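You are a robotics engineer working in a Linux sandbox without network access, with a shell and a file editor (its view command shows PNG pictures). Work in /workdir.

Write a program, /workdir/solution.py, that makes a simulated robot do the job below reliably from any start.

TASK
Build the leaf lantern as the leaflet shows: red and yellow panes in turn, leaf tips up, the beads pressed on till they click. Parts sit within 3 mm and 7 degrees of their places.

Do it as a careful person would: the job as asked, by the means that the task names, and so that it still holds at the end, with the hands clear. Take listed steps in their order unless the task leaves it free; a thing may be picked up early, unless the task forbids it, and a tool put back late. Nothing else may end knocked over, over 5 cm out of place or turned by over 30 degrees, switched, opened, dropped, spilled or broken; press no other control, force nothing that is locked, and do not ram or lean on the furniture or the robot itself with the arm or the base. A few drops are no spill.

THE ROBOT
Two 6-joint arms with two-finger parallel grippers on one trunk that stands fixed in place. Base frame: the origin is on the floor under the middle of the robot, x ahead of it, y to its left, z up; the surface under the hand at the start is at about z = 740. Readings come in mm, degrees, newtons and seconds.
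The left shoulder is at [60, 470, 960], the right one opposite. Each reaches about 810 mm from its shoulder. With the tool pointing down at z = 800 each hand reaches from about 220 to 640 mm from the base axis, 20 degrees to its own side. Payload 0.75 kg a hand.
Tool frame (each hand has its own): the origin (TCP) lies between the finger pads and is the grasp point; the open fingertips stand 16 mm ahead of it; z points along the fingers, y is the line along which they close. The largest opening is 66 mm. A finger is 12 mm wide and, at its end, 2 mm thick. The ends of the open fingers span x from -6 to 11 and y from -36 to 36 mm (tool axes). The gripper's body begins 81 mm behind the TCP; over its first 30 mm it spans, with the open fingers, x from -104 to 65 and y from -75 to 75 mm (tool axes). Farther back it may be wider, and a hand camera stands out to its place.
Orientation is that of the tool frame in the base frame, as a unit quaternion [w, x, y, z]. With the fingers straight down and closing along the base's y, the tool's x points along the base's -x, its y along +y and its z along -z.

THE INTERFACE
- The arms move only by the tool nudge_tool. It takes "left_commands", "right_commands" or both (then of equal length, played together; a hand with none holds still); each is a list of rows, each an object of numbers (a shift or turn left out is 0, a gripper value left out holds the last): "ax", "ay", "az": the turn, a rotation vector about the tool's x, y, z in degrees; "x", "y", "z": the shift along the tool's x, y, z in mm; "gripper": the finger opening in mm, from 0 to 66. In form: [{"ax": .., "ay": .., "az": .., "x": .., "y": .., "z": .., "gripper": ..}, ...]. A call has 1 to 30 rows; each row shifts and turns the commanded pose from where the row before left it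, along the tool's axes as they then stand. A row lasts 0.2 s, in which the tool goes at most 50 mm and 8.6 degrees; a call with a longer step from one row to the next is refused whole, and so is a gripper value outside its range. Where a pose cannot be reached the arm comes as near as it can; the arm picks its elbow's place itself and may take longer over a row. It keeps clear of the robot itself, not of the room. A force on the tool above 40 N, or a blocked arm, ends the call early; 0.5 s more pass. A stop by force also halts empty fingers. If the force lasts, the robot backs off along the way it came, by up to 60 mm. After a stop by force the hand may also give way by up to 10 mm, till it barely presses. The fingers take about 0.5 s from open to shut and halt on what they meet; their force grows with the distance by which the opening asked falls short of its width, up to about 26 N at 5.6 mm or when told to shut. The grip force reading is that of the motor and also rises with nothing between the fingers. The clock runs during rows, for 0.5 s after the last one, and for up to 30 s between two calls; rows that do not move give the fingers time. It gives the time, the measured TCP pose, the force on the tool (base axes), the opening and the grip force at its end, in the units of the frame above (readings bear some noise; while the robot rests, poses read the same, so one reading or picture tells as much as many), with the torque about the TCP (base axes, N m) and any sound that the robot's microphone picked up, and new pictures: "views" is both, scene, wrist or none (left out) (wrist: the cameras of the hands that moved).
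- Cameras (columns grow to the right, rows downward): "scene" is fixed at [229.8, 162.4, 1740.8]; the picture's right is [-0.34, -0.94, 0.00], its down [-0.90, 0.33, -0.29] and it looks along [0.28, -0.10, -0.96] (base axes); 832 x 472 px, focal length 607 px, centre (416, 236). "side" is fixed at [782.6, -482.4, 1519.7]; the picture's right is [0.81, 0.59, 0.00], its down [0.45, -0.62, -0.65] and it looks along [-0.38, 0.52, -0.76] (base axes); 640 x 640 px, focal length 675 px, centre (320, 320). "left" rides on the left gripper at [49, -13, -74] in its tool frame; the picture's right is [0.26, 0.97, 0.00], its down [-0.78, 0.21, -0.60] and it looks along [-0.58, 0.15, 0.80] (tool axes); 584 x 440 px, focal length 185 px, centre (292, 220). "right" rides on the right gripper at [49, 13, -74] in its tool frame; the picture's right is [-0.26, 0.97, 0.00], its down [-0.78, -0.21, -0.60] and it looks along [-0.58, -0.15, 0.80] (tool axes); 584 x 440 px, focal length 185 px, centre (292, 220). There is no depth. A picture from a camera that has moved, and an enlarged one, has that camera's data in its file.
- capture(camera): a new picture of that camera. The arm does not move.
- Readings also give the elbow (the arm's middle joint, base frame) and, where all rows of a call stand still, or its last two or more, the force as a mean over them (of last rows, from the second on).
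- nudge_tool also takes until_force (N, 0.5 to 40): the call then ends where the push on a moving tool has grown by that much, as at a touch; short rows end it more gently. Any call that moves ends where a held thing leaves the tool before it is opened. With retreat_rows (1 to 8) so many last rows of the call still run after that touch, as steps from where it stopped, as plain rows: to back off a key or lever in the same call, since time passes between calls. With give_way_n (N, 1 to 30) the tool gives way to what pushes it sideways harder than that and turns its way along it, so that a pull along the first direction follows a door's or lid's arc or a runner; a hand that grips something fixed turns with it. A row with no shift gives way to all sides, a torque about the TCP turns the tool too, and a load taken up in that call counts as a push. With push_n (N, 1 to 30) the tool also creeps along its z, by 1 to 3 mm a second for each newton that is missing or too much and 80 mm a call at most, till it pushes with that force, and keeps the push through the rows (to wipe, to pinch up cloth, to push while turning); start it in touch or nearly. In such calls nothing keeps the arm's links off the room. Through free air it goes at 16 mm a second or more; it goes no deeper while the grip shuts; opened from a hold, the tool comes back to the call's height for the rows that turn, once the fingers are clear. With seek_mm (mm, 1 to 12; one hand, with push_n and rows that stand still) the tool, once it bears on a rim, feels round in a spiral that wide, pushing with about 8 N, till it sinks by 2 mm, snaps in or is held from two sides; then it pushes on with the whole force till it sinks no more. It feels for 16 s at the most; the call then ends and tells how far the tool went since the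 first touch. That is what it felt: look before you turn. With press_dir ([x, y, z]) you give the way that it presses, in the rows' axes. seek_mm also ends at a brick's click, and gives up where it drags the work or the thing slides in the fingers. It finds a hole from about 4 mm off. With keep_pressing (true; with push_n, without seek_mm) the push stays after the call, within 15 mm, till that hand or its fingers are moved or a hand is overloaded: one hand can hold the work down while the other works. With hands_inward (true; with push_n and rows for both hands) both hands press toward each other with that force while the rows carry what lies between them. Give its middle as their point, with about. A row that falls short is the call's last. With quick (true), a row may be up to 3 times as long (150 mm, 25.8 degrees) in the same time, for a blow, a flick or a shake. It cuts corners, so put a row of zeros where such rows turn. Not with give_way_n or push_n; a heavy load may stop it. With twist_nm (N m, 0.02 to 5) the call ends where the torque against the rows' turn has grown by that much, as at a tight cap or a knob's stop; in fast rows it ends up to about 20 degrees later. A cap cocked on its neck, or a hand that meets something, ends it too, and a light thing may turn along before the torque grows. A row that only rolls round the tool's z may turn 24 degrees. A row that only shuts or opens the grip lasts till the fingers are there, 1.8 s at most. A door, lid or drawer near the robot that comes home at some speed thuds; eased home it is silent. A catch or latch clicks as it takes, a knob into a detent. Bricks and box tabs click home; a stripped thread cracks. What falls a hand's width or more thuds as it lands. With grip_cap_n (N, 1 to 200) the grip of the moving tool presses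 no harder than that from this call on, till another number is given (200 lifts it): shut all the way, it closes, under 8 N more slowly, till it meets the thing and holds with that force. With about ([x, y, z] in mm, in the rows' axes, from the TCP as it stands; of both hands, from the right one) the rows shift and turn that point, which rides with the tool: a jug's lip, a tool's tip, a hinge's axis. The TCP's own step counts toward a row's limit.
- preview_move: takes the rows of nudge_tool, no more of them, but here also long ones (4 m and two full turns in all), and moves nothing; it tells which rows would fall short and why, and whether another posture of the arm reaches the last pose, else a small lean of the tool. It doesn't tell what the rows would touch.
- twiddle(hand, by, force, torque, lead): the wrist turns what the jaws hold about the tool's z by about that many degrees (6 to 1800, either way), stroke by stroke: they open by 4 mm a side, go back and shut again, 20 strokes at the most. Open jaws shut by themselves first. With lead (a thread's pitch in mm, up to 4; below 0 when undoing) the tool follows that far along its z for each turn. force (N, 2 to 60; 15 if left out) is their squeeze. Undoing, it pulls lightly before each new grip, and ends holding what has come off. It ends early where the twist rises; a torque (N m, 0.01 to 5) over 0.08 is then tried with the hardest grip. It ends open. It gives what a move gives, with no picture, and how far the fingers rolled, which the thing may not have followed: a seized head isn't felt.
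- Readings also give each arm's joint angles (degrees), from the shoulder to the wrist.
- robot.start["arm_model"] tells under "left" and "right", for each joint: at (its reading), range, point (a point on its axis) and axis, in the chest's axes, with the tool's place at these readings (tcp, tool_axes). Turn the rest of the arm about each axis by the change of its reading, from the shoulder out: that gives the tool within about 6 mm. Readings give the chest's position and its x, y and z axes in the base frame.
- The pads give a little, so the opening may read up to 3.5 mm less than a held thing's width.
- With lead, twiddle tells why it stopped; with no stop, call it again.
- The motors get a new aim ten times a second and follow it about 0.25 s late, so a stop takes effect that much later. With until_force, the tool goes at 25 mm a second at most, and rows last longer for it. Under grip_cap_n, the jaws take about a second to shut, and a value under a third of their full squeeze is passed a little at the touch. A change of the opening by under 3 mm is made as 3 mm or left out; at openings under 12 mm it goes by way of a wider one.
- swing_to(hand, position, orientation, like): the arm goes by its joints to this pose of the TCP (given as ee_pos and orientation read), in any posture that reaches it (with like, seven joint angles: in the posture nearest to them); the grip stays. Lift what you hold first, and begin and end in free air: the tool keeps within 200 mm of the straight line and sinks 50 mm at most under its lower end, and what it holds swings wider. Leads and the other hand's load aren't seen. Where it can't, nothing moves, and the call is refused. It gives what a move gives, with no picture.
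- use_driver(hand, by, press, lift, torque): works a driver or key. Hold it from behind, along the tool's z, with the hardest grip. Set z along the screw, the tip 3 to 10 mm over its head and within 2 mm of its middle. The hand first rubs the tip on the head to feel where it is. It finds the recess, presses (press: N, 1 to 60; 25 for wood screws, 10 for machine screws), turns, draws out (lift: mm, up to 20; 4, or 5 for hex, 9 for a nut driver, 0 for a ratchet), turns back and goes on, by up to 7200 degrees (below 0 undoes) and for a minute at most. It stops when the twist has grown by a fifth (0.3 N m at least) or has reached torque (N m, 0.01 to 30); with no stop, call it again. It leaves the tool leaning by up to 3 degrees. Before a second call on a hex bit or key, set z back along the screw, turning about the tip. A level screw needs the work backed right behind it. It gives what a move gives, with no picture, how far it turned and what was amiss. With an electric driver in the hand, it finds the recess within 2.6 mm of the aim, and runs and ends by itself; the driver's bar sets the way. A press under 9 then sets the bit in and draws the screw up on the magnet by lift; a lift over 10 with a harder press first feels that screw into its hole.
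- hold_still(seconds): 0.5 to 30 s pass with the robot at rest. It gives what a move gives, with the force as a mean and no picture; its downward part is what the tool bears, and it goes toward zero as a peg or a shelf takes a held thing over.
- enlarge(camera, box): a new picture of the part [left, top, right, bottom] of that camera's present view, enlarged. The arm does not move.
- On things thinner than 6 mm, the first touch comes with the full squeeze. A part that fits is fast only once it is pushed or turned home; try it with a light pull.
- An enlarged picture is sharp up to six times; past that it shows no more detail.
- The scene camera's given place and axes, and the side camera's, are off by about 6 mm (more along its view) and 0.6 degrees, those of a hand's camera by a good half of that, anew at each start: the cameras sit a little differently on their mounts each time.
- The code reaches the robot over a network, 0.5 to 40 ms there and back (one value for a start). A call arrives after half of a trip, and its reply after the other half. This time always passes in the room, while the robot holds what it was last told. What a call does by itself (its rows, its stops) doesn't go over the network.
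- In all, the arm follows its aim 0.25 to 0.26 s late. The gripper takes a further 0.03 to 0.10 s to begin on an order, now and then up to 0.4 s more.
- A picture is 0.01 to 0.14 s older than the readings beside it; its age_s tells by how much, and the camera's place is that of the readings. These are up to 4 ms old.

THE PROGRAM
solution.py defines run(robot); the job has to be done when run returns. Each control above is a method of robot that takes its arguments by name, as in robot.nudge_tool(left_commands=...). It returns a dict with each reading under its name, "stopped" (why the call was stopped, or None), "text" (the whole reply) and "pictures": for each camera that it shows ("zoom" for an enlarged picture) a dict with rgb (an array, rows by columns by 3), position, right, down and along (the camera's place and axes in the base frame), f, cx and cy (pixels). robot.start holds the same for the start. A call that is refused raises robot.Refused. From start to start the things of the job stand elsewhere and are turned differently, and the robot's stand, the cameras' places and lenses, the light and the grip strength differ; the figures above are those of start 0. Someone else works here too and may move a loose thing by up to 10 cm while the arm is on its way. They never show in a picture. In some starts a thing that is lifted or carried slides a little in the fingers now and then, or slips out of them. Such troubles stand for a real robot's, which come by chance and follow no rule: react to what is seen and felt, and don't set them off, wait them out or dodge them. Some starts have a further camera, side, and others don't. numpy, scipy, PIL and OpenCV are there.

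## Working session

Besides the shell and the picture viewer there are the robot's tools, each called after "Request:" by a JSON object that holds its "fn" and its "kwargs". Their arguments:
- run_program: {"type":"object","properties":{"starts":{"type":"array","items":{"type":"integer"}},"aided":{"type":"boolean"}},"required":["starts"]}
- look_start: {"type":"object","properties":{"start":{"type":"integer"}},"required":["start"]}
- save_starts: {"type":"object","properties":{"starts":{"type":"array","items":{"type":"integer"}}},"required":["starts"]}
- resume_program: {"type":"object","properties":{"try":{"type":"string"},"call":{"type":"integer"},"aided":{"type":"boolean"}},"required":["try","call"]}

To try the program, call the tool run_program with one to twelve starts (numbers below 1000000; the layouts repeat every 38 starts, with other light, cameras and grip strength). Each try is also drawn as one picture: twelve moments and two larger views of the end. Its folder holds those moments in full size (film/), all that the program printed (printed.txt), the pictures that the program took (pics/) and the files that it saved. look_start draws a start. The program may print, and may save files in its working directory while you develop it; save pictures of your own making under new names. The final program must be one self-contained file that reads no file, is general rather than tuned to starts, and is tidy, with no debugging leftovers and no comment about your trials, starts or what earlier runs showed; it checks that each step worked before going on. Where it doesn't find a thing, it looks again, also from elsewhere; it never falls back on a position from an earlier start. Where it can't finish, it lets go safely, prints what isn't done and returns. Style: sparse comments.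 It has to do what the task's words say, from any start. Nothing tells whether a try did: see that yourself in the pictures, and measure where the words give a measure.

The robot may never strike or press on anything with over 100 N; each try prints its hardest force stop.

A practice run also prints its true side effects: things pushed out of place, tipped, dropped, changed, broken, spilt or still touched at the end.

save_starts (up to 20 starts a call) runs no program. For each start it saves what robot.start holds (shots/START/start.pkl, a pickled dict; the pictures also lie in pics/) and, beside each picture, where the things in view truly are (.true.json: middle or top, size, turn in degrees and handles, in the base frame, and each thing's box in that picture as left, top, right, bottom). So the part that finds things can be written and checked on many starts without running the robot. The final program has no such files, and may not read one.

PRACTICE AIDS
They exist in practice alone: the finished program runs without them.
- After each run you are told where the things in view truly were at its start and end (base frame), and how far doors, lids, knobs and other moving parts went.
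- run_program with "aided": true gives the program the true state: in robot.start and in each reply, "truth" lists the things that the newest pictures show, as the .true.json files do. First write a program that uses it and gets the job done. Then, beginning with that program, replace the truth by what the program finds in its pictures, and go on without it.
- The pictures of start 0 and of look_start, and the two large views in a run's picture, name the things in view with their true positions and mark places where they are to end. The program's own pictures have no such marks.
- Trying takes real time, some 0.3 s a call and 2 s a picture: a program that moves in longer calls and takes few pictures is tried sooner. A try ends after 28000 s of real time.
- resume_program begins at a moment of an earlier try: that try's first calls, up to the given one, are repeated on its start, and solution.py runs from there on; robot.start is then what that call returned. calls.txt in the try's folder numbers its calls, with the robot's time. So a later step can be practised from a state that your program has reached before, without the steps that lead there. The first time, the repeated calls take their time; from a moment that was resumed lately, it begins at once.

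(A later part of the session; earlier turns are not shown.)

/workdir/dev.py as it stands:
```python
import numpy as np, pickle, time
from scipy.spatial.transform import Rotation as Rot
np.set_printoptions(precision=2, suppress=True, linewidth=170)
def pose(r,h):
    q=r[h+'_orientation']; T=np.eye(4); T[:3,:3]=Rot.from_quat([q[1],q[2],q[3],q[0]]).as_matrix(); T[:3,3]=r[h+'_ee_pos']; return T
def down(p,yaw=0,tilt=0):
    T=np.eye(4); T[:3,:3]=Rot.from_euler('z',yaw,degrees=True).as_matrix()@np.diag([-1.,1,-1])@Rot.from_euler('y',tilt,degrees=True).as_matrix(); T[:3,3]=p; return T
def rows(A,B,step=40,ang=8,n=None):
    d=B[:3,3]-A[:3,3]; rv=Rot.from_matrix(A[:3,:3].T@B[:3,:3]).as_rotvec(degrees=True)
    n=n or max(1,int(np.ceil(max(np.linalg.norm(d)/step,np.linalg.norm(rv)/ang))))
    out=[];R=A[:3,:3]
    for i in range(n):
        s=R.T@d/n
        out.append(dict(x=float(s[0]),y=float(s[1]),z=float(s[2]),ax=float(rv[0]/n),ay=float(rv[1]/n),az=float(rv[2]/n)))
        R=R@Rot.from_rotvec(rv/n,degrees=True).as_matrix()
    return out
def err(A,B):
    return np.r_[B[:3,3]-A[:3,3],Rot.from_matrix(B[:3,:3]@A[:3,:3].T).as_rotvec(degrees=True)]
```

```bash
cd /workdir; d=$(ls -d runs/* | tail -1); cat $d/printed.txt | cut -c1-260 | awk 'NR<75 || /axis/ || /^ /' ; ls $d/pics
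```

```text
/workdir/runs/003_start0
t 0.8 err [0.  0.  0.1 0.  0.  0. ] F [-0.5, 0.5, 0.1] None [51.6, 15.5, 0.0, 75.7, 0.2, 89.5, 51.5] real 0.37
t: 0.8
left_ee_pos: [329.8, 129.0, 1026.6]
left_orientation: [-0.005, 0.001, 1.0, 0.004]
left_contact_force: [-0.5, 0.5, 0.1]
left_mean force: [-0.48, 0.76, -0.7]
left_torque: [-0.09, -0.08, 0.01]
left_gripper_width: 65.9
left_finger_force: 0.2
left_joint angles: [51.6, 15.5, 0.0, 75.7, 0.2, 89.5, 51.5]
left_elbow: [146.0, 362.0, 1233.0]
right_ee_pos: [310.6, -170.9, 1057.9]
right_orientation: [-0.003, 0.0, 1.0, -0.005]
right_contact_force: [0.0, -0.1, 0.3]
right_mean force: [0.02, 0.09, -0.1]
right_torque: [0.03, 0.05, 0.02]
right_gripper_width: 65.9
right_finger_force: 0.0
right_joint angles: [50.1, 6.4, 0.0, 82.4, -0.1, 91.9, 50.0]
right_elbow: [119.0, -399.0, 1251.0]
left joints allow a turn about the tool's z of: [220.0, -120.0]
chest position: [0.0, -0.1, 960.0]
chest axes: [[1.0, 0.0, 0.0], [0.0, 1.0, 0.0], [0.0, 0.0, 1.0]]
t 1.5 err [0.  0.  0.1 0.  0.  0. ] F [-1.2, -0.3, -0.3] None [51.6, 15.5, 0.0, 75.7, 0.1, 89.5, 51.5] real 0.33
t 2.3 err [0.  0.  0.1 0.  0.  0. ] F [-0.4, 1.0, -0.9] None [51.6, 15.5, 0.0, 75.7, 0.1, 89.5, 51.5] real 0.33
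t 4.0 err [-2.1   0.9   2.8  -0.11  0.11  0.11] F [-6.4, 5.9, -1.2] None [42.2, 48.7, 0.0, 43.3, 0.2, 88.0, 42.2] real 1.30
t: 4.0
left_ee_pos: [477.9, 90.9, 902.8]
left_orientation: [-0.001, -0.001, 1.0, -0.001]
left_contact_force: [-6.4, 5.9, -1.2]
left_torque: [-0.05, -0.04, 0.01]
left_gripper_width: 65.9
left_finger_force: 0.0
left_joint angles: [42.2, 48.7, 0.0, 43.3, 0.2, 88.0, 42.2]
left_elbow: [256.0, 292.0, 1113.0]
right_ee_pos: [310.6, -170.8, 1057.9]
right_orientation: [-0.003, 0.0, 1.0, -0.005]
right_contact_force: [-0.6, 0.3, 0.0]
right_torque: [-0.01, 0.01, 0.01]
right_gripper_width: 65.9
right_finger_force: 0.1
right_joint angles: [50.1, 6.4, 0.0, 82.4, -0.1, 91.9, 50.0]
right_elbow: [119.0, -399.0, 1251.0]
left joints allow a turn about the tool's z of: [210.0, -130.0]
chest position: [0.0, -0.1, 960.0]
chest axes: [[1.0, 0.0, 0.0], [0.0, 1.0, 0.0], [0.0, 0.0, 1.0]]
t 4.8 err [-1.2   0.4   2.9  -0.11  0.    0.11] F [-6.9, 5.6, -1.5] None [42.1, 49.0, 0.0, 42.8, 0.2, 88.2, 42.2] real 0.33
t 5.5 err [-1.    0.3   3.   -0.23  0.    0.11] F [-7.0, 5.4, -0.9] None [42.1, 49.0, 0.0, 42.8, 0.2, 88.2, 42.2] real 0.33
t 6.3 err [-0.9   0.3   3.1  -0.23  0.    0.11] F [-6.7, 4.7, -0.6] None [42.1, 49.0, 0.0, 42.7, 0.2, 88.2, 42.2] real 0.53
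axis 0
t 7.0 err [-1.2  -0.3   2.2  -0.11  0.    0.11] F [-7.2, 5.8, -1.4] None [42.1, 49.3, 0.0, 42.3, 0.2, 88.3, 42.2] real 0.33
     [479.8  89.7 902.2]
t 7.8 err [-1.7  -0.6   2.2  -0.11  0.    0.11] F [-7.4, 5.7, -1.3] None [42.1, 49.5, 0.0, 41.9, 0.2, 88.6, 42.1] real 0.33
     [480.3  89.4 902.2]
t 8.5 err [-1.1  -0.5   2.3  -0.11  0.    0.11] F [-7.4, 6.7, -1.7] None [42.0, 50.0, 0.0, 41.0, 0.2, 89.0, 42.0] real 0.33
     [481.9  89.5 902.3]
t 9.3 err [-1.6  -0.9   2.2  -0.11  0.11  0.11] F [-8.0, 6.7, -1.4] None [42.0, 50.3, 0.0, 40.5, 0.2, 89.3, 42.0] real 0.34
     [482.4  89.1 902.2]
t 10.1 err [-1.5  -0.4   2.3  -0.11  0.11  0.11] F [-7.1, 5.7, -1.1] None [41.9, 50.5, 0.0, 40.1, 0.2, 89.4, 41.9] real 0.36
     [483.5  89.6 902.3]
t 10.9 err [-1.6  -0.8   3.   -0.11  0.11  0.11] F [-7.4, 5.9, -2.5] None [41.9, 50.8, 0.0, 39.3, 0.2, 89.9, 41.9] real 0.33
     [484.4  89.2 903. ]
t 11.6 err [-0.4  -0.9   3.1  -0.23  0.    0.11] F [-7.8, 6.2, -1.0] None [41.9, 50.8, 0.0, 39.2, 0.2, 89.9, 41.9] real 0.55
     [484.6  89.1 903.1]
t 12.4 err [ 0.6  -0.9   3.1  -0.23  0.    0.11] F [0.2, -0.2, 1.5] None [41.9, 50.9, 0.0, 39.2, 0.2, 89.9, 41.9] real 0.36
     [484.6  89.1 903.1]
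t 13.1 err [ 1.3  -0.9   1.7  -0.11  0.11  0.11] F [3.4, -3.5, 0.9] None [41.9, 50.9, 0.0, 39.4, 0.2, 89.8, 41.9] real 0.35
     [484.3  89.1 901.7]
t 13.9 err [ 1.2   0.1  -2.6   0.23  0.34  0.11] F [4.2, -3.6, 1.3] None [41.9, 50.9, 0.0, 40.2, 0.2, 89.4, 41.9] real 0.36
     [483.2  90.1 897.4]
t 14.6 err [ 2.1   0.1  -2.8   0.23  0.46  0.11] F [4.4, -4.4, 0.4] None [41.9, 50.9, 0.0, 40.3, 0.2, 89.4, 41.9] real 0.38
     [483.1  90.1 897.2]
t 15.4 err [ 2.1   0.   -5.1   0.34  0.57  0.  ] F [5.4, -5.4, 0.7] None [41.9, 50.9, 0.0, 40.7, 0.2, 89.1, 41.9] real 0.37
     [482.1  90.  894.9]
     [480.7  90.4 891.4]
     [479.2  90.9 887.6]
     [478.1  91.3 885.2]
     [477.   92.  883.1]
     [475.8  91.9 882.8]
     [474.8  92.2 883.8]
     [474.4  91.7 883.9]
     [474.5  91.7 884.2]
     [474.9  91.  887.2]
     [475.4  90.5 889.2]
     [476.6  89.8 892.5]
     [478.1  88.8 896.3]
axis 1
     [478.6  89.7 896.5]
     [479.   89.7 895.3]
     [478.2  91.8 891.5]
     [477.6  92.8 889.5]
     [478.6  94.  888.7]
     [477.8  95.3 886.1]
     [478.   95.2 886.1]
     [478.1  95.4 887.1]
     [479.5  94.1 892.4]
     [479.6  94.  892.9]
     [480.2  92.8 895.5]
     [480.4  91.3 898.2]
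     [480.7  89.7 900.7]
     [480.7  88.2 902.6]
     [480.5  87.8 902.5]
     [480.9  86.3 902.6]
     [480.9  86.1 902.7]
     [481.1  84.5 902.7]
     [481.1  84.4 902.8]
     [480.9  84.6 900.7]
     [479.9  85.5 898. ]
     [478.8  86.6 893.6]
     [478.7  86.8 892.1]
     [478.7  86.9 892.1]
axis 2
     [478.   88.2 890. ]
     [478.2  88.5 889.9]
     [477.8  88.9 890.1]
     [477.9  89.  890.3]
     [477.7  89.6 890.3]
     [477.6  89.7 892.4]
     [477.8  89.7 892.8]
     [477.8  89.7 893. ]
     [477.9  89.6 893.2]
     [478.7  89.2 892.4]
     [479.2  88.8 892.3]
     [478.8  89.1 891.2]
     [478.5  89.5 888.9]
     [478.2  89.6 886.7]
     [478.2  89.6 886.7]
     [478.5  89.4 886.7]
     [478.7  89.2 886.7]
     [478.9  89.1 887. ]
     [478.9  89.2 886.9]
     [478.9  89.3 887. ]
     [478.6  89.6 887.2]
     [478.6  89.5 887.4]
     [478.5  89.7 887.8]
     [478.4  89.8 888. ]
000_left.json
000_left.png
000_right.json
000_right.png
000_scene.json
000_scene.png
000_side.json
000_side.png
004_left.json
004_left.png
091_left.json
091_left.png
092_left.json
092_left.png
093_zoom.json
093_zoom.png
```

View /workdir/runs/003_start0/pics/092_left.png

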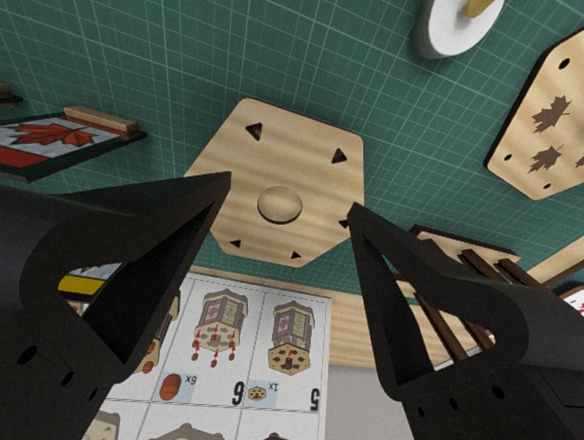

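View /workdir/runs/003_start0/pics/093_zoom.png

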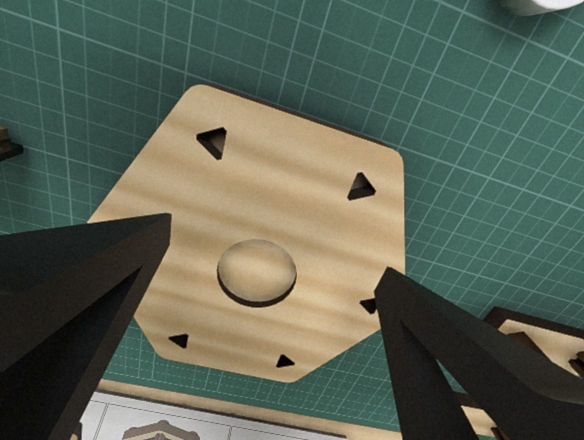

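```bash
cd /workdir; tail -12 runs/003_start0/printed.txt | cut -c1-400; cat runs/003_start0/pics/092_left.json; python3 -c "
import cv2,scipy,numpy,PIL;print(cv2.__version__,scipy.__version__,numpy.__version__,PIL.__version__)"; pip list 2>/dev/null
```

```text
     [478.6  89.6 887.2]
t 59.0 err [ -1.4   -0.5  -10.6    0.57   0.92   0.11] F [0.5, 0.3, -0.4] None [42.2, 50.8, 0.0, 42.4, 0.2, 88.0, 42.2] real 0.56
     [478.6  89.5 887.4]
t 59.7 err [ -1.5   -0.3  -11.2    0.57   1.03   0.11] F [0.8, -0.2, -1.0] None [42.2, 50.8, 0.0, 42.4, 0.2, 88.1, 42.2] real 0.34
     [478.5  89.7 887.8]
t 60.5 err [ -1.6   -0.2  -12.     0.57   1.03   0.11] F [0.4, -0.7, -0.4] None [42.2, 50.8, 0.0, 42.3, 0.2, 88.1, 42.2] real 0.33
     [478.4  89.8 888. ]
t 61.4 err [-3.1  -1.1   2.6   0.23  0.46  0.11] F [-5.7, 6.3, -0.4] None [41.0, 56.7, 0.0, 39.6, 0.2, 84.3, 41.1] real 0.85
0.394132137298584 dict_keys(['stopped', 'text', 'taken', 'truth', 'pictures'])
0.36266279220581055
{'position': array([449. ,  75.2, 916.8]), 'right': array([-0.26,  0.97,  0.  ]), 'down': array([0.78, 0.2 , 0.59]), 'along': array([ 0.57,  0.16, -0.81]), 'f': 326.1, 'cx': 277.9, 'cy': 299.2, 'age_s': 0.041}
[{'name': 'lantern base', 'centre': [532.0, 90.0, 763.0], 'size': [162.0, 140.0, 29.0], 'yaw': -90.0, 'tilt': 0, 'foot_top_z': [749.0, 778.0]}, {'name': 'electric tea light', 'centre': [388.0, 157.0, 768.0], 'size': [38.0, 38.0, 38.0], 'yaw': -38.0, 'tilt': 0, 'foot_top_z': [749.0, 787.0]}, {'name': 'grooved post', 'centre': [542.0, 370.0, 809.0], 'size': [16.0, 18.0, 118.0], 'yaw': -90.0, 'tilt':
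{"position": [448.9, 75.3, 917.0], "right": [-0.257, 0.9664, 0.0053], "down": [0.7805, 0.2044, 0.5907], "along": [0.5698, 0.156, -0.8069], "f": 185.3, "cx": 292.0, "cy": 220.0, "age_s": 0.025}4.12.0 1.16.1 2.3.5 12.3.0
```

```bash
cd /workdir; cat > solution.py <<'EOF'
import sys; sys.path.insert(0,'/workdir')
from dev import *
def run(robot):
    r=robot.start; log=[('start',r)]
    t0=time.time(); print(t0)
    tr={t['name']:t for t in r['truth']}
    if 'lantern base' in tr: bx,by,_=tr['lantern base']['centre']
    else: bx,by=482,90
    cmd={h:pose(r,h) for h in ('left','right')}
    def go(h,B,n0=2,**k):
        rr=rows(cmd[h],B)
        while len(rr)>27:
            robot.nudge_tool(**{h+'_commands':rr[:27]}); rr=rr[27:]
        r=robot.nudge_tool(**{h+'_commands':rr+[{}]*n0},**k); cmd[h]=B
        print(h,'t',r['t'],B[:3,3],'err',err(B,pose(r,h)),'F',r[h+'_contact_force'],r['stopped'],r[h+'_joint angles'])
        return r
    rng=np.random.default_rng(0)
    for h,o,sg in (('left','right',1),('right','left',-1)):
        go(o,down([330,-sg*420,1000]))
        for i in range(22):
            p=[bx+rng.uniform(-170,20),by+sg*rng.uniform(-60,260),rng.uniform(915,960)]
            if i%2: p=[bx+rng.uniform(-170,-120),by-rng.uniform(-50,150),rng.uniform(850,880)]
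            yaw=rng.uniform(-100,100)
            B=cmd[h].copy(); B[2,3]=max(B[2,3],930); go(h,B,0)
            go(h,down([p[0],p[1],max(p[2],930)],yaw/2),0)
            r=go(h,down(p,yaw,rng.uniform(-10,10)))
            r2=robot.capture(camera=h)
            r['pictures']=r2['pictures']; r['cmd']=cmd[h]
            log.append((h,r))
        B=cmd[h].copy(); B[2,3]=980; go(h,B,0)
    pickle.dump(log,open('log.pkl','wb'))
    print(time.time()-t0,time.time())
EOF
```

```text
(no output)
```

Request:
{"fn": "run_program", "kwargs": {"starts": [1,3,9,12], "aided": true}}

```text
start 1: the program ran to its end; ended at 207 s after 180 calls; force stops 0; side effects: none; picture: runs/004_start1/film.png
truly, at the start (base frame, mm): lantern base middle [482.0, 90.0, 763.0], turned -90.0 degrees; electric tea light middle [317.0, 52.0, 768.0], turned -166.0 degrees; grooved post middle [492.0, 370.0, 809.0], turned -90.0 degrees; grooved post middle [492.0, 315.0, 809.0], turned -90.0 degrees; grooved post middle [492.0, 260.0, 809.0], turned -90.0 degrees; grooved post middle [572.0, 370.0, 809.0], turned -90.0 degrees; grooved post middle [572.0, 315.0, 809.0], turned -90.0 degrees; grooved post middle [572.0, 260.0, 809.0], turned -90.0 degrees; red leaf pane middle [463.0, -55.0, 793.0], turned -90.0 degrees; yellow leaf pane middle [568.0, -55.0, 793.0], turned -90.0 degrees; red leaf pane middle [463.0, -140.0, 793.0], turned -90.0 degrees; yellow leaf pane middle [568.0, -140.0, 793.0], turned -90.0 degrees; red leaf pane middle [463.0, -225.0, 793.0], turned -90.0 degrees; yellow leaf pane middle [568.0, -225.0, 793.0], turned -90.0 degrees; lantern roof middle [377.0, 310.0, 764.0], turned -90.0 degrees; wooden bead middle [329.0, -224.0, 757.0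], turned 134.0 degrees
truly, at the end (base frame, mm): lantern base middle [482.0, 90.0, 763.0], turned -90.0 degrees; electric tea light middle [317.0, 52.0, 768.0], turned -166.0 degrees; grooved post middle [492.0, 370.0, 809.0], turned -90.0 degrees; grooved post middle [492.0, 315.0, 809.0], turned -90.0 degrees; grooved post middle [492.0, 260.0, 809.0], turned -90.0 degrees; grooved post middle [572.0, 370.0, 809.0], turned -90.0 degrees; grooved post middle [572.0, 315.0, 809.0], turned -90.0 degrees; grooved post middle [572.0, 260.0, 809.0], turned -90.0 degrees; red leaf pane middle [463.0, -55.0, 793.0], turned -90.0 degrees; yellow leaf pane middle [568.0, -55.0, 793.0], turned -90.0 degrees; red leaf pane middle [463.0, -140.0, 793.0], turned -90.0 degrees; yellow leaf pane middle [568.0, -140.0, 793.0], turned -90.0 degrees; red leaf pane middle [463.0, -225.0, 793.0], turned -90.0 degrees; yellow leaf pane middle [568.0, -225.0, 793.0], turned -90.0 degrees; lantern roof middle [377.0, 310.0, 764.0], turned -90.0 degrees; wooden bead middle [329.0, -224.0, 757.0], turned 134.0 degrees
.19   11.76  -51.75] F [-6.1, -4.4, -0.3] None [42.9, 44.7, 0.0, 48.2, 8.0, 91.7, 118.1]
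right t 185.4 [333.13 -35.51 930.  ] err [-120.73  -28.49   -4.7    -0.5    11.27  -52.63] F [2.4, 4.4, -0.2] None [64.4, 18.6, 0.0, 91.7, 11.6, 70.5, 92.4]
right t 186.9 [333.13 -35.51 852.6 ] err [-134.43  -18.89   11.5     1.54   11.15  -51.94] F [-0.4, 1.7, 1.1] None [64.2, 24.1, 0.0, 96.7, 18.8, 60.5, 64.9]
right t 187.8 [333.13 -35.51 930.  ] err [-125.33  -30.79   -8.     -0.75   11.43  -52.19] F [-0.3, -0.7, -2.0] None [62.3, 19.6, 0.0, 91.9, 17.4, 72.2, 66.9]
right t 190.1 [463.85  46.87 950.85] err [-110.55 -163.77  -23.75    1.12   11.59  -51.52] F [-3.6, -3.7, -0.1] None [45.6, 24.5, 0.0, 81.9, 11.3, 76.4, 121.7]
right t 191.8 [463.85  46.87 950.85] err [-108.05 -165.27  -23.85    1.18   11.74  -51.9 ] F [-3.5, -3.4, -0.6] None [45.7, 26.2, 0.0, 79.2, 10.0, 79.6, 150.2]
right t 192.6 [463.85  46.87 950.85] err [-108.05 -165.07  -23.85    1.23   11.58  -51.9 ] F [-2.6, -2.9, -0.4] None [45.7, 26.2, 0.0, 79.2, 10.0, 79.6, 150.2]
right t 195.5 [332.35 139.94 930.  ] err [  15.55 -104.14   -9.9    -0.21   11.35  -56.66] F [-1.9, -3.3, 0.1] None [56.7, 61.8, 0.0, 15.4, 11.1, 103.8, 80.7]
right t 197.4 [332.35 139.94 872.33] err [  5.45 -99.34 -25.93  -1.64  11.77 -56.31] F [4.2, 7.7, 0.2] None [59.4, 52.7, 0.0, 46.9, 6.2, 77.5, 44.7]
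right t 198.3 [332.35 139.94 930.  ] err [  12.55 -103.74  -30.5    -1.82   11.79  -56.09] F [-0.9, -1.4, -2.7] None [58.5, 51.3, 0.0, 39.4, 6.2, 86.7, 44.6]
right t 200.3 [ 445.72 -112.75  959.18] err [-239.02  -84.05   -9.08    0.17   11.17  -55.39] F [2.0, 2.5, 0.6] None [54.9, -4.4, 0.0, 117.5, 11.6, 68.6, 71.6]
right t 202.2 [ 445.72 -112.75  959.18] err [-238.72  -86.65   -9.38   -0.32   11.82  -56.25] F [2.8, 3.3, 0.4] None [54.9, -5.2, 0.0, 118.3, 11.1, 67.8, 38.3]
right t 202.9 [ 445.72 -112.75  959.18] err [-238.82  -86.75   -9.38   -0.32   11.82  -56.25] F [2.2, 3.2, 0.1] None [54.9, -5.3, 0.0, 118.4, 11.1, 67.8, 38.3]
right t 204.4 [349.67 -42.77 930.  ] err [-142.17  -40.63    6.1     0.46   11.21  -55.4 ] F [-1.2, -2.9, -1.7] None [63.9, 13.6, 0.0, 97.0, 11.6, 69.0, 78.9]
right t 206.3 [349.67 -42.77 864.28] err [-153.07  -29.63   10.82    0.82   11.2   -55.85] F [-1.1, 0.2, 1.9] None [64.6, 21.0, 0.0, 98.9, 15.6, 62.5, 39.8]
right t 207.5 [349.67 -42.77 980.  ] err [-137.07  -43.03   -9.     -1.41   11.62  -55.54] F [-0.3, -0.3, -2.7] None [61.6, 14.8, 0.0, 88.9, 14.2, 81.0, 41.6]
127.08116912841797 1798251553.340353

start 3: the program ran to its end; ended at 211 s after 180 calls; force stops 0; side effects: none; picture: runs/004_start3/film.png
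truly, at the start (base frame, mm): lantern base middle [482.0, -10.0, 763.0], turned -90.0 degrees; electric tea light middle [344.0, -68.0, 768.0], turned 165.0 degrees; grooved post middle [492.0, 270.0, 809.0], turned -90.0 degrees; grooved post middle [492.0, 215.0, 809.0], turned -90.0 degrees; grooved post middle [492.0, 160.0, 809.0], turned -90.0 degrees; grooved post middle [572.0, 270.0, 809.0], turned -90.0 degrees; grooved post middle [572.0, 215.0, 809.0], turned -90.0 degrees; grooved post middle [572.0, 160.0, 809.0], turned -90.0 degrees; red leaf pane middle [463.0, -155.0, 793.0], turned -90.0 degrees; yellow leaf pane middle [568.0, -155.0, 793.0], turned -90.0 degrees; red leaf pane middle [463.0, -240.0, 793.0], turned -90.0 degrees; yellow leaf pane middle [568.0, -240.0, 793.0], turned -90.0 degrees; red leaf pane middle [463.0, -325.0, 793.0], turned -90.0 degrees; yellow leaf pane middle [568.0, -325.0, 793.0], turned -90.0 degrees; lantern roof middle [368.0, 236.0, 764.0], turned -25.0 degrees; wooden bead middle [300.0, -259.0, 757.0], turned 163.0 degrees
truly, at the end (base frame, mm): lantern base middle [482.0, -10.0, 763.0], turned -90.0 degrees; electric tea light middle [344.0, -68.0, 768.0], turned 165.0 degrees; grooved post middle [492.0, 270.0, 809.0], turned -90.0 degrees; grooved post middle [492.0, 215.0, 809.0], turned -90.0 degrees; grooved post middle [492.0, 160.0, 809.0], turned -90.0 degrees; grooved post middle [572.0, 270.0, 809.0], turned -90.0 degrees; grooved post middle [572.0, 215.0, 809.0], turned -90.0 degrees; grooved post middle [572.0, 160.0, 809.0], turned -90.0 degrees; red leaf pane middle [463.0, -155.0, 793.0], turned -90.0 degrees; yellow leaf pane middle [568.0, -155.0, 793.0], turned -90.0 degrees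; red leaf pane middle [463.0, -240.0, 793.0], turned -90.0 degrees; yellow leaf pane middle [568.0, -240.0, 793.0], turned -90.0 degrees; red leaf pane middle [463.0, -325.0, 793.0], turned -90.0 degrees; yellow leaf pane middle [568.0, -325.0, 793.0], turned -90.0 degrees; lantern roof middle [368.0, 236.0, 764.0], turned -25.0 degrees; wooden bead middle [300.0, -259.0, 757.0], turned 163.0 degrees
 187.4 [485.6   29.11 952.57] err [-126.6    -0.61  -41.77    1.41    3.64   21.7 ] F [5.9, 9.3, 1.5] None [58.8, 55.9, 0.0, 28.1, 0.7, 95.7, 60.8]
right t 189.2 [ 333.13 -135.51  930.  ] err [-54.83 -41.09 -32.5    2.4    2.9   21.75] F [3.3, 2.7, -1.2] None [51.3, 9.4, 0.0, 110.5, 4.2, 60.9, 6.7]
right t 190.7 [ 333.13 -135.51  852.6 ] err [-59.93 -39.89 -23.6    3.06   1.78  21.19] F [-1.7, -2.2, 0.5] None [52.8, 19.0, 0.0, 112.0, 3.0, 54.0, -12.2]
right t 191.7 [ 333.13 -135.51  930.  ] err [-59.03 -44.59 -40.1    2.19   2.81  21.44] F [0.1, 0.9, -2.5] None [52.2, 12.6, 0.0, 107.7, 2.6, 66.1, -12.4]
right t 194.0 [463.85 -53.13 950.85] err [-95.35  -3.27 -22.45   3.29   1.81  21.84] F [-3.5, -5.3, -0.3] None [51.9, 34.0, 0.0, 65.2, 3.7, 80.1, 56.8]
right t 195.7 [463.85 -53.13 950.85] err [-94.65  -1.37 -22.45   3.26   1.82  21.85] F [-0.9, -0.8, 0.3] None [53.0, 34.2, 0.0, 64.7, 1.0, 80.1, 85.8]
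right t 196.5 [463.85 -53.13 950.85] err [-94.65  -1.27 -22.45   3.26   1.82  21.85] F [-0.7, -0.6, -0.1] None [53.0, 34.2, 0.0, 64.7, 1.0, 80.1, 85.8]
right t 199.4 [332.35  39.94 930.  ] err [-119.65  -57.54  -29.3     1.61    2.57   21.17] F [2.2, 5.4, -1.2] None [70.1, 27.9, 0.0, 80.9, 3.1, 71.2, 12.7]
right t 201.3 [332.35  39.94 872.33] err [-124.55  -52.94  -20.13    2.31    1.87   21.63] F [1.0, 2.5, 0.3] None [69.8, 27.8, 0.0, 91.9, 6.8, 52.8, -25.9]
right t 202.3 [332.35  39.94 930.  ] err [-122.65  -57.74  -32.5     1.36    2.61   21.75] F [-0.4, 0.0, -2.4] None [69.3, 24.0, 0.0, 88.4, 6.4, 61.3, -25.5]
right t 204.2 [ 445.72 -212.75  959.18] err [-37.82   5.05 -29.98   3.46   1.67  22.07] F [-3.2, -2.7, -1.1] None [35.2, 18.6, 0.0, 90.3, 4.1, 71.3, -22.5]
right t 206.1 [ 445.72 -212.75  959.18] err [-35.02   4.55 -31.88   3.34   1.77  21.67] F [2.6, 0.8, 1.6] None [34.4, 18.7, 0.0, 90.6, 5.3, 70.3, -57.8]
right t 206.8 [ 445.72 -212.75  959.18] err [-35.02   4.45 -32.08   3.34   1.77  21.67] F [1.7, 0.4, 1.4] None [34.4, 18.7, 0.0, 90.7, 5.3, 70.3, -57.8]
right t 208.4 [ 349.67 -142.77  930.  ] err [-53.47 -35.53 -36.3    2.57   2.91  21.82] F [2.7, 3.5, -0.7] None [48.9, 11.4, 0.0, 108.5, 4.4, 60.9, -11.5]
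right t 210.3 [ 349.67 -142.77  864.28] err [-56.27 -30.53 -20.88   3.74   1.48  21.3 ] F [-0.2, 0.4, 1.7] None [51.2, 17.5, 0.0, 110.6, 1.3, 53.6, -43.8]
right t 211.4 [ 349.67 -142.77  980.  ] err [-54.97 -40.73 -39.2    2.28   3.27  21.33] F [0.1, 0.2, -2.6] None [50.1, 8.6, 0.0, 102.4, 1.1, 72.9, -44.5]
126.84503960609436 1798251552.0191858

start 9: the program ran to its end; ended at 213 s after 180 calls; force stops 0; side effects: none; picture: runs/004_start9/film.png
truly, at the start (base frame, mm): lantern base middle [432.0, 40.0, 763.0], turned -90.0 degrees; electric tea light middle [282.0, 116.0, 768.0], turned 119.0 degrees; grooved post middle [442.0, 320.0, 809.0], turned -90.0 degrees; grooved post middle [442.0, 265.0, 809.0], turned -90.0 degrees; grooved post middle [442.0, 210.0, 809.0], turned -90.0 degrees; grooved post middle [522.0, 320.0, 809.0], turned -90.0 degrees; grooved post middle [522.0, 265.0, 809.0], turned -90.0 degrees; grooved post middle [522.0, 210.0, 809.0], turned -90.0 degrees; red leaf pane middle [413.0, -105.0, 793.0], turned -90.0 degrees; yellow leaf pane middle [518.0, -105.0, 793.0], turned -90.0 degrees; red leaf pane middle [413.0, -190.0, 793.0], turned -90.0 degrees; yellow leaf pane middle [518.0, -190.0, 793.0], turned -90.0 degrees; red leaf pane middle [413.0, -275.0, 793.0], turned -90.0 degrees; yellow leaf pane middle [518.0, -275.0, 793.0], turned -90.0 degrees; lantern roof middle [327.0, 260.0, 764.0], turned -90.0 degrees; wooden bead middle [457.0, -169.0, 757.0], turned -44.0 degrees
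truly, at the end (base frame, mm): lantern base middle [432.0, 40.0, 763.0], turned -90.0 degrees; electric tea light middle [282.0, 116.0, 768.0], turned 119.0 degrees; grooved post middle [442.0, 320.0, 809.0], turned -90.0 degrees; grooved post middle [442.0, 265.0, 809.0], turned -90.0 degrees; grooved post middle [442.0, 210.0, 809.0], turned -90.0 degrees; grooved post middle [522.0, 320.0, 809.0], turned -90.0 degrees; grooved post middle [522.0, 265.0, 809.0], turned -90.0 degrees; grooved post middle [522.0, 210.0, 809.0], turned -90.0 degrees; red leaf pane middle [413.0, -105.0, 793.0], turned -90.0 degrees; yellow leaf pane middle [518.0, -105.0, 793.0], turned -90.0 degrees; red leaf pane middle [413.0, -190.0, 793.0], turned -90.0 degrees; yellow leaf pane middle [518.0, -190.0, 793.0], turned -90.0 degrees; red leaf pane middle [413.0, -275.0, 793.0], turned -90.0 degrees; yellow leaf pane middle [518.0, -275.0, 793.0], turned -90.0 degrees; lantern roof middle [327.0, 260.0, 764.0], turned -90.0 degrees; wooden bead middle [457.0, -169.0, 757.0], turned -44.0 degrees
ht t 189.6 [435.6   79.11 952.57] err [-136.7   -12.81  -29.57    3.83    2.77   17.52] F [3.7, 8.5, 0.8] None [65.6, 55.4, 0.0, 26.7, 1.1, 95.2, 71.9]
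right t 191.4 [283.13 -85.51 930.  ] err [-80.53 -48.29 -29.2    4.14   2.28  17.11] F [1.8, 3.8, -0.8] None [64.7, 7.4, 0.0, 112.6, 5.0, 57.9, 24.1]
right t 192.6 [283.13 -85.51 852.6 ] err [-83.93 -44.59  -3.7    5.84   0.52  12.76] F [0.0, -2.0, 2.8] None [65.2, 15.0, 0.0, 113.4, 5.8, 52.7, 7.0]
right t 193.5 [283.13 -85.51 930.  ] err [-84.43 -53.79 -19.8    4.53   1.76  13.32] F [0.2, 0.1, -2.1] None [64.6, 8.3, 0.0, 109.3, 5.3, 65.3, 7.0]
right t 195.9 [413.85  -3.13 950.85] err [-107.75  -25.87    1.25    6.04    1.01   13.89] F [-2.3, -4.6, -1.1] None [59.1, 28.2, 0.0, 70.6, 4.6, 77.2, 71.7]
right t 197.6 [413.85  -3.13 950.85] err [-105.45  -26.07    0.05    5.75    0.96   13.38] F [-2.0, -5.1, -1.0] None [60.0, 28.8, 0.0, 69.6, 1.6, 78.1, 101.3]
right t 198.4 [413.85  -3.13 950.85] err [-105.45  -25.97    0.15    5.75    0.96   13.38] F [-1.7, -4.9, -1.6] None [60.0, 28.8, 0.0, 69.6, 1.6, 78.1, 101.3]
right t 201.3 [282.35  89.94 930.  ] err [-120.65  -58.24   10.5     5.54    0.79   12.54] F [-0.7, -4.8, -0.6] None [77.5, 29.4, 0.0, 70.8, 2.7, 74.8, 29.1]
right t 203.2 [282.35  89.94 872.33] err [-123.45  -50.64    9.27    5.47    0.47   12.95] F [0.2, 3.2, 0.6] None [77.9, 29.5, 0.0, 83.1, 3.5, 55.3, -7.1]
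right t 204.2 [282.35  89.94 930.  ] err [-125.45  -59.14  -10.4     3.78    1.24   13.31] F [-0.4, 0.2, -2.6] None [77.8, 26.5, 0.0, 80.2, 3.5, 63.1, -7.1]
right t 206.1 [ 395.72 -162.75  959.18] err [-69.32 -23.35 -24.68   5.6    1.73  13.6 ] F [2.8, 2.6, -0.4] None [44.0, 8.7, 0.0, 103.7, 6.0, 65.7, -6.4]
right t 208.1 [ 395.72 -162.75  959.18] err [-69.32 -23.85 -23.58   5.2    2.02  13.31] F [2.4, 3.1, 0.8] None [43.6, 8.3, 0.0, 104.2, 6.9, 65.1, -41.2]
right t 208.8 [ 395.72 -162.75  959.18] err [-69.42 -23.95 -23.58   5.2    2.02  13.31] F [2.1, 2.5, 0.3] None [43.6, 8.2, 0.0, 104.2, 6.9, 65.1, -41.2]
right t 210.4 [299.67 -92.77 930.  ] err [-80.97 -46.63 -13.3    5.02   1.65  13.1 ] F [2.1, 4.0, -0.3] None [62.1, 5.6, 0.0, 111.6, 4.9, 59.7, 10.1]
right t 212.3 [299.67 -92.77 864.28] err [-82.57 -38.43  -4.08   6.3    0.53  12.79] F [-0.2, -0.1, 0.8] None [63.9, 13.4, 0.0, 113.0, 2.9, 52.4, -23.5]
right t 213.5 [299.67 -92.77 980.  ] err [-83.37 -51.83 -19.2    4.43   1.73  13.01] F [-0.4, -0.6, -2.2] None [63.1, 3.9, 0.0, 104.6, 2.4, 72.5, -23.7]
127.28000974655151 1798251554.2634332

start 12: the program ran to its end; ended at 210 s after 180 calls; force stops 0; side effects: none; picture: runs/004_start12/film.png
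truly, at the start (base frame, mm): lantern base middle [432.0, 40.0, 763.0], turned -90.0 degrees; electric tea light middle [290.0, 133.0, 768.0], turned 29.0 degrees; grooved post middle [442.0, 320.0, 809.0], turned -90.0 degrees; grooved post middle [442.0, 265.0, 809.0], turned -90.0 degrees; grooved post middle [442.0, 210.0, 809.0], turned -90.0 degrees; grooved post middle [522.0, 320.0, 809.0], turned -90.0 degrees; grooved post middle [522.0, 265.0, 809.0], turned -90.0 degrees; grooved post middle [522.0, 210.0, 809.0], turned -90.0 degrees; red leaf pane middle [413.0, -105.0, 793.0], turned -90.0 degrees; yellow leaf pane middle [518.0, -105.0, 793.0], turned -90.0 degrees; red leaf pane middle [413.0, -190.0, 793.0], turned -90.0 degrees; yellow leaf pane middle [518.0, -190.0, 793.0], turned -90.0 degrees; red leaf pane middle [413.0, -275.0, 793.0], turned -90.0 degrees; yellow leaf pane middle [518.0, -275.0, 793.0], turned -90.0 degrees; lantern roof middle [292.0, 280.0, 764.0], turned 47.0 degrees; wooden bead middle [548.0, -230.0, 757.0], turned -147.0 degrees
truly, at the end (base frame, mm): lantern base middle [432.0, 40.0, 763.0], turned -90.0 degrees; electric tea light middle [290.0, 133.0, 768.0], turned 29.0 degrees; grooved post middle [442.0, 320.0, 809.0], turned -90.0 degrees; grooved post middle [442.0, 265.0, 809.0], turned -90.0 degrees; grooved post middle [442.0, 210.0, 809.0], turned -90.0 degrees; grooved post middle [522.0, 320.0, 809.0], turned -90.0 degrees; grooved post middle [522.0, 265.0, 809.0], turned -90.0 degrees; grooved post middle [522.0, 210.0, 809.0], turned -90.0 degrees; red leaf pane middle [413.0, -105.0, 793.0], turned -90.0 degrees; yellow leaf pane middle [518.0, -105.0, 793.0], turned -90.0 degrees; red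 leaf pane middle [413.0, -190.0, 793.0], turned -90.0 degrees; yellow leaf pane middle [518.0, -190.0, 793.0], turned -90.0 degrees; red leaf pane middle [413.0, -275.0, 793.0], turned -90.0 degrees; yellow leaf pane middle [518.0, -275.0, 793.0], turned -90.0 degrees; lantern roof middle [292.0, 280.0, 764.0], turned 47.0 degrees; wooden bead middle [548.0, -230.0, 757.0], turned -147.0 degrees
4.2, 69.1]
right t 186.9 [435.6   79.11 952.57] err [-137.    -13.91  -31.37    3.69    3.04   20.16] F [4.0, 8.3, 1.6] None [65.5, 54.6, 0.0, 28.7, 1.4, 94.2, 69.1]
right t 188.7 [283.13 -85.51 930.  ] err [-70.63 -51.79 -31.2    4.33   1.97  20.3 ] F [0.9, 3.6, -0.5] None [63.1, 7.7, 0.0, 112.7, 5.0, 57.5, 19.3]
right t 189.8 [283.13 -85.51 852.6 ] err [-74.33 -48.99  -3.3    6.25   0.75  15.35] F [-0.8, -2.4, 1.5] None [63.5, 15.0, 0.0, 113.4, 6.0, 52.8, 2.4]
right t 190.7 [283.13 -85.51 930.  ] err [-73.83 -56.99 -18.5    4.88   1.84  15.93] F [-0.5, -0.3, -2.5] None [62.8, 8.4, 0.0, 108.9, 5.4, 65.6, 2.6]
right t 193.1 [413.85  -3.13 950.85] err [-100.75  -26.27    3.25    6.44    1.15   16.06] F [-3.2, -5.5, -1.1] None [58.2, 28.7, 0.0, 69.4, 5.1, 77.8, 68.5]
right t 194.8 [413.85  -3.13 950.85] err [-98.05 -27.67   3.25   6.59   1.19  15.45] F [-1.8, -3.0, 0.1] None [58.9, 28.9, 0.0, 68.9, 2.4, 78.2, 97.9]
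right t 195.5 [413.85  -3.13 950.85] err [-97.95 -27.47   3.35   6.59   1.19  15.45] F [-1.4, -2.1, 0.2] None [58.9, 28.9, 0.0, 68.9, 2.4, 78.2, 97.9]
right t 198.4 [282.35  89.94 930.  ] err [-118.65  -67.04    0.6     4.81    1.17   15.01] F [-0.9, -1.6, -1.7] None [77.0, 28.8, 0.0, 73.6, 2.9, 73.6, 26.1]
right t 200.3 [282.35  89.94 872.33] err [-119.65  -58.34    6.37    5.27    0.76   15.41] F [1.5, 4.3, 0.0] None [77.0, 28.8, 0.0, 84.9, 4.5, 54.7, -11.0]
right t 201.3 [282.35  89.94 930.  ] err [-118.75  -65.74   -7.1     4.13    1.36   15.68] F [-0.3, 0.1, -2.7] None [76.6, 25.1, 0.0, 81.9, 4.4, 62.6, -11.1]
right t 203.3 [ 395.72 -162.75  959.18] err [-55.02 -25.05 -23.38   5.82   1.8   15.71] F [1.9, 2.4, -1.6] None [42.2, 10.3, 0.0, 101.2, 6.3, 66.8, -10.3]
right t 205.2 [ 395.72 -162.75  959.18] err [-55.32 -24.25 -23.48   5.64   2.16  15.43] F [3.5, 3.9, -0.3] None [41.8, 9.9, 0.0, 101.9, 7.5, 65.8, -45.3]
right t 205.9 [ 395.72 -162.75  959.18] err [-55.32 -24.45 -23.48   5.64   2.16  15.43] F [2.6, 3.3, 1.2] None [41.8, 9.9, 0.0, 102.0, 7.5, 65.8, -45.3]
right t 207.4 [299.67 -92.77 930.  ] err [-68.27 -51.63 -14.4    5.35   1.76  15.61] F [2.6, 4.3, 0.2] None [59.6, 5.9, 0.0, 111.4, 5.5, 59.7, 4.9]
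right t 209.4 [299.67 -92.77 864.28] err [-71.07 -42.93  -1.08   6.78   0.38  15.14] F [1.0, 0.4, 1.2] None [61.9, 13.0, 0.0, 112.9, 3.1, 52.4, -28.0]
right t 210.5 [299.67 -92.77 980.  ] err [-70.27 -57.73 -16.9    5.18   1.78  15.36] F [-0.9, 0.7, -3.0] None [60.7, 3.6, 0.0, 104.4, 2.7, 72.6, -28.4]
128.2543797492981 1798251556.2577596
```

```bash
cd /workdir; for d in $(ls -d runs/* | tail -4); do echo $d; head -1 $d/printed.txt; tail -1 $d/printed.txt; done; head -30 $d/printed.txt | cut -c1-220; du -sh runs; df -h . | tail -1
```

```text
runs/004_start1
1798251426.2591815
127.08116912841797 1798251553.340353
runs/004_start12
1798251428.0033774
128.2543797492981 1798251556.2577596
runs/004_start3
1798251425.1741433
126.84503960609436 1798251552.0191858
runs/004_start9
1798251426.9834208
127.28000974655151 1798251554.2634332
1798251426.9834208
right t 2.0 [ 330. -420. 1000.] err [ 2.2   1.9  -0.8   0.46  0.69 -0.11] F [3.0, 0.9, 1.5] None [10.4, -13.7, 0.0, 116.5, 0.6, 77.8, 10.3]
left t 2.7 [ 344.3   82.4 1025.6] err [ 0.1 -0.1  0.1  0.   0.   0. ] F [0.6, -0.1, 0.0] None [53.8, 25.8, 0.0, 60.1, 0.0, 94.9, 53.6]
left t 4.7 [383.02  66.33 930.  ] err [-2.42  0.17  6.    0.01 -0.26  0.19] F [-2.5, 2.1, 0.3] None [51.6, 34.1, 0.0, 63.5, -0.2, 82.3, 3.4]
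left t 7.0 [383.02  66.33 916.84] err [ 0.38  0.97  3.76 -0.27 -0.29  0.34] F [-3.8, 5.7, 0.0] None [52.9, 38.5, 0.0, 58.9, -4.4, 86.8, -43.0]
left t 7.8 [383.02  66.33 930.  ] err [-0.62  1.47 -1.8   0.15  0.09  0.37] F [-3.6, 4.9, -1.4] None [53.0, 38.5, 0.0, 57.5, -4.4, 88.8, -43.1]
left t 9.3 [289.18 -97.01 930.  ] err [ 30.62  54.01   1.8    1.74   0.21 -15.11] F [-1.4, 2.1, 0.4] None [63.4, 60.9, 0.0, 14.1, -0.9, 106.7, -1.6]
left t 10.7 [289.18 -97.01 874.48] err [29.42 56.01 31.12 -1.85 -0.55 10.3 ] F [-0.6, 1.6, 1.9] None [64.2, 64.2, 0.0, 12.8, -3.1, 107.5, -25.8]
left t 11.4 [289.18 -97.01 930.  ] err [ 29.02  57.11 -24.    -1.6   -0.49  10.23] F [-1.2, 1.5, 0.0] None [64.2, 64.4, 0.0, 12.4, -3.1, 108.1, -26.0]
left t 15.4 [268.38 213.49 930.  ] err [-25.08  48.41 -35.4   -1.67  -0.06   9.22] F [2.3, -3.5, -0.9] None [47.9, -6.4, 0.0, 131.0, 1.2, 54.0, 92.7]
left t 17.4 [268.38 213.49 922.9 ] err [-24.88  48.81 -33.3   -2.06  -0.73   9.58] F [0.9, -0.8, 0.1] None [47.5, -6.5, 0.0, 132.4, 1.9, 51.5, 128.5]
left t 18.1 [268.38 213.49 930.  ] err [-26.98  51.21 -38.5   -1.58  -0.23   9.58] F [0.0, -0.3, -3.4] None [47.5, -7.0, 0.0, 132.4, 1.8, 52.6, 128.6]
left t 20.3 [268.21 -44.12 930.  ] err [ 16.99  57.22 -21.9   -2.01  -0.66  10.36] F [-2.6, 4.3, -1.7] None [63.7, 32.4, 0.0, 71.7, 0.1, 73.7, 85.6]
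left t 21.6 [268.21 -44.12 869.42] err [ 19.89  49.92 -16.02  -2.61  -0.83   9.75] F [1.0, -2.0, 1.4] None [64.6, 37.3, 0.0, 74.1, -2.3, 66.1, 98.3]
left t 22.7 [268.21 -44.12 930.  ] err [ 16.19  58.02 -42.7   -0.2    0.01   9.69] F [-1.3, 0.4, -3.1] None [64.7, 35.1, 0.0, 71.3, -2.3, 73.8, 98.0]
left t 25.2 [451.47 293.87 945.85] err [-41.67  78.13 -39.05  -2.27   0.51   9.66] F [3.7, -1.1, -1.0] None [14.4, 7.6, 0.0, 110.9, 2.7, 61.2, 37.8]
left t 26.5 [451.47 293.87 945.85] err [-44.17  79.93 -34.45  -2.23  -0.48   9.38] F [-1.9, 0.4, -1.1] None [12.7, 7.6, 0.0, 110.1, 5.7, 63.8, 49.5]
left t 27.3 [451.47 293.87 945.85] err [-43.97  80.03 -34.35  -2.23  -0.48   9.38] F [-1.9, -0.4, 0.1] None [12.7, 7.6, 0.0, 110.0, 5.7, 63.8, 49.5]
left t 29.4 [288.27  27.95 930.  ] err [  8.13  57.75 -25.2   -2.38  -0.84   9.72] F [-2.9, 3.7, -0.5] None [58.2, 21.3, 0.0, 90.9, 0.5, 65.2, 106.6]
left t 31.4 [288.27  27.95 864.58] err [  7.83  52.25 -20.28  -2.62  -0.75   9.33] F [1.2, -1.3, 2.4] None [56.3, 23.7, 0.0, 100.9, 8.1, 46.0, 138.2]
left t 32.4 [288.27  27.95 930.  ] err [  4.23  59.85 -43.    -0.68   0.52   9.39] F [0.0, 0.5, -2.8] None [56.1, 19.4, 0.0, 98.2, 7.2, 55.2, 139.7]
left t 34.7 [329.98 162.89 930.  ] err [-18.18  58.81 -35.5   -1.64   0.33  10.04] F [3.3, -3.4, -1.0] None [43.9, 6.7, 0.0, 114.8, 1.5, 57.5, 62.5]
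left t 36.0 [329.98 162.89 929.48] err [-17.08  61.01 -35.88  -1.46   0.39   9.82] F [3.2, -3.3, -0.3] None [45.3, 6.3, 0.0, 115.7, -2.2, 56.3, 75.1]
left t 36.8 [329.98 162.89 930.  ] err [-17.18  61.11 -36.4   -1.46   0.39   9.82] F [2.9, -4.0, -0.1] None [45.3, 6.2, 0.0, 115.7, -2.2, 56.3, 75.1]
left t 37.9 [293.16  73.2  930.  ] err [ -2.16  59.6  -25.9   -2.05  -0.76   9.46] F [-1.6, 3.5, 0.5] None [55.4, 14.3, 0.0, 101.9, 0.4, 61.6, 93.4]
left t 39.7 [293.16  73.2  874.98] err [ -0.06  54.6  -23.38  -2.3   -0.62   9.73] F [-0.6, 0.3, 1.7] None [57.6, 21.7, 0.0, 101.9, -4.5, 57.2, 127.2]
left t 40.6 [293.16  73.2  930.  ] err [ -3.86  61.2  -40.8   -0.48   0.11   9.89] F [-0.4, 1.2, -2.4] None [57.6, 18.0, 0.0, 99.5, -4.4, 65.1, 126.8]
left t 43.6 [428.53  -1.26 930.13] err [  6.77  81.66 -23.23  -2.02  -0.69  10.12] F [-5.1, 4.9, -1.3] None [45.8, 39.8, 0.0, 59.0, 0.8, 79.3, 20.8]
left t 45.5 [428.53  -1.26 930.13] err [  8.77  79.96 -27.33  -1.97  -0.09   9.78] F [3.2, -3.0, 2.6] None [45.5, 40.1, 0.0, 59.2, 1.4, 78.2, -14.9]
left t 46.3 [428.53  -1.26 930.13] err [  8.77  80.06 -27.53  -1.97  -0.09   9.78] F [2.5, -3.6, 1.3] None [45.5, 40.1, 0.0, 59.3, 1.4, 78.2, -14.9]
257M	runs
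/dev/vda        252G  1.7G   80G   3% /
```

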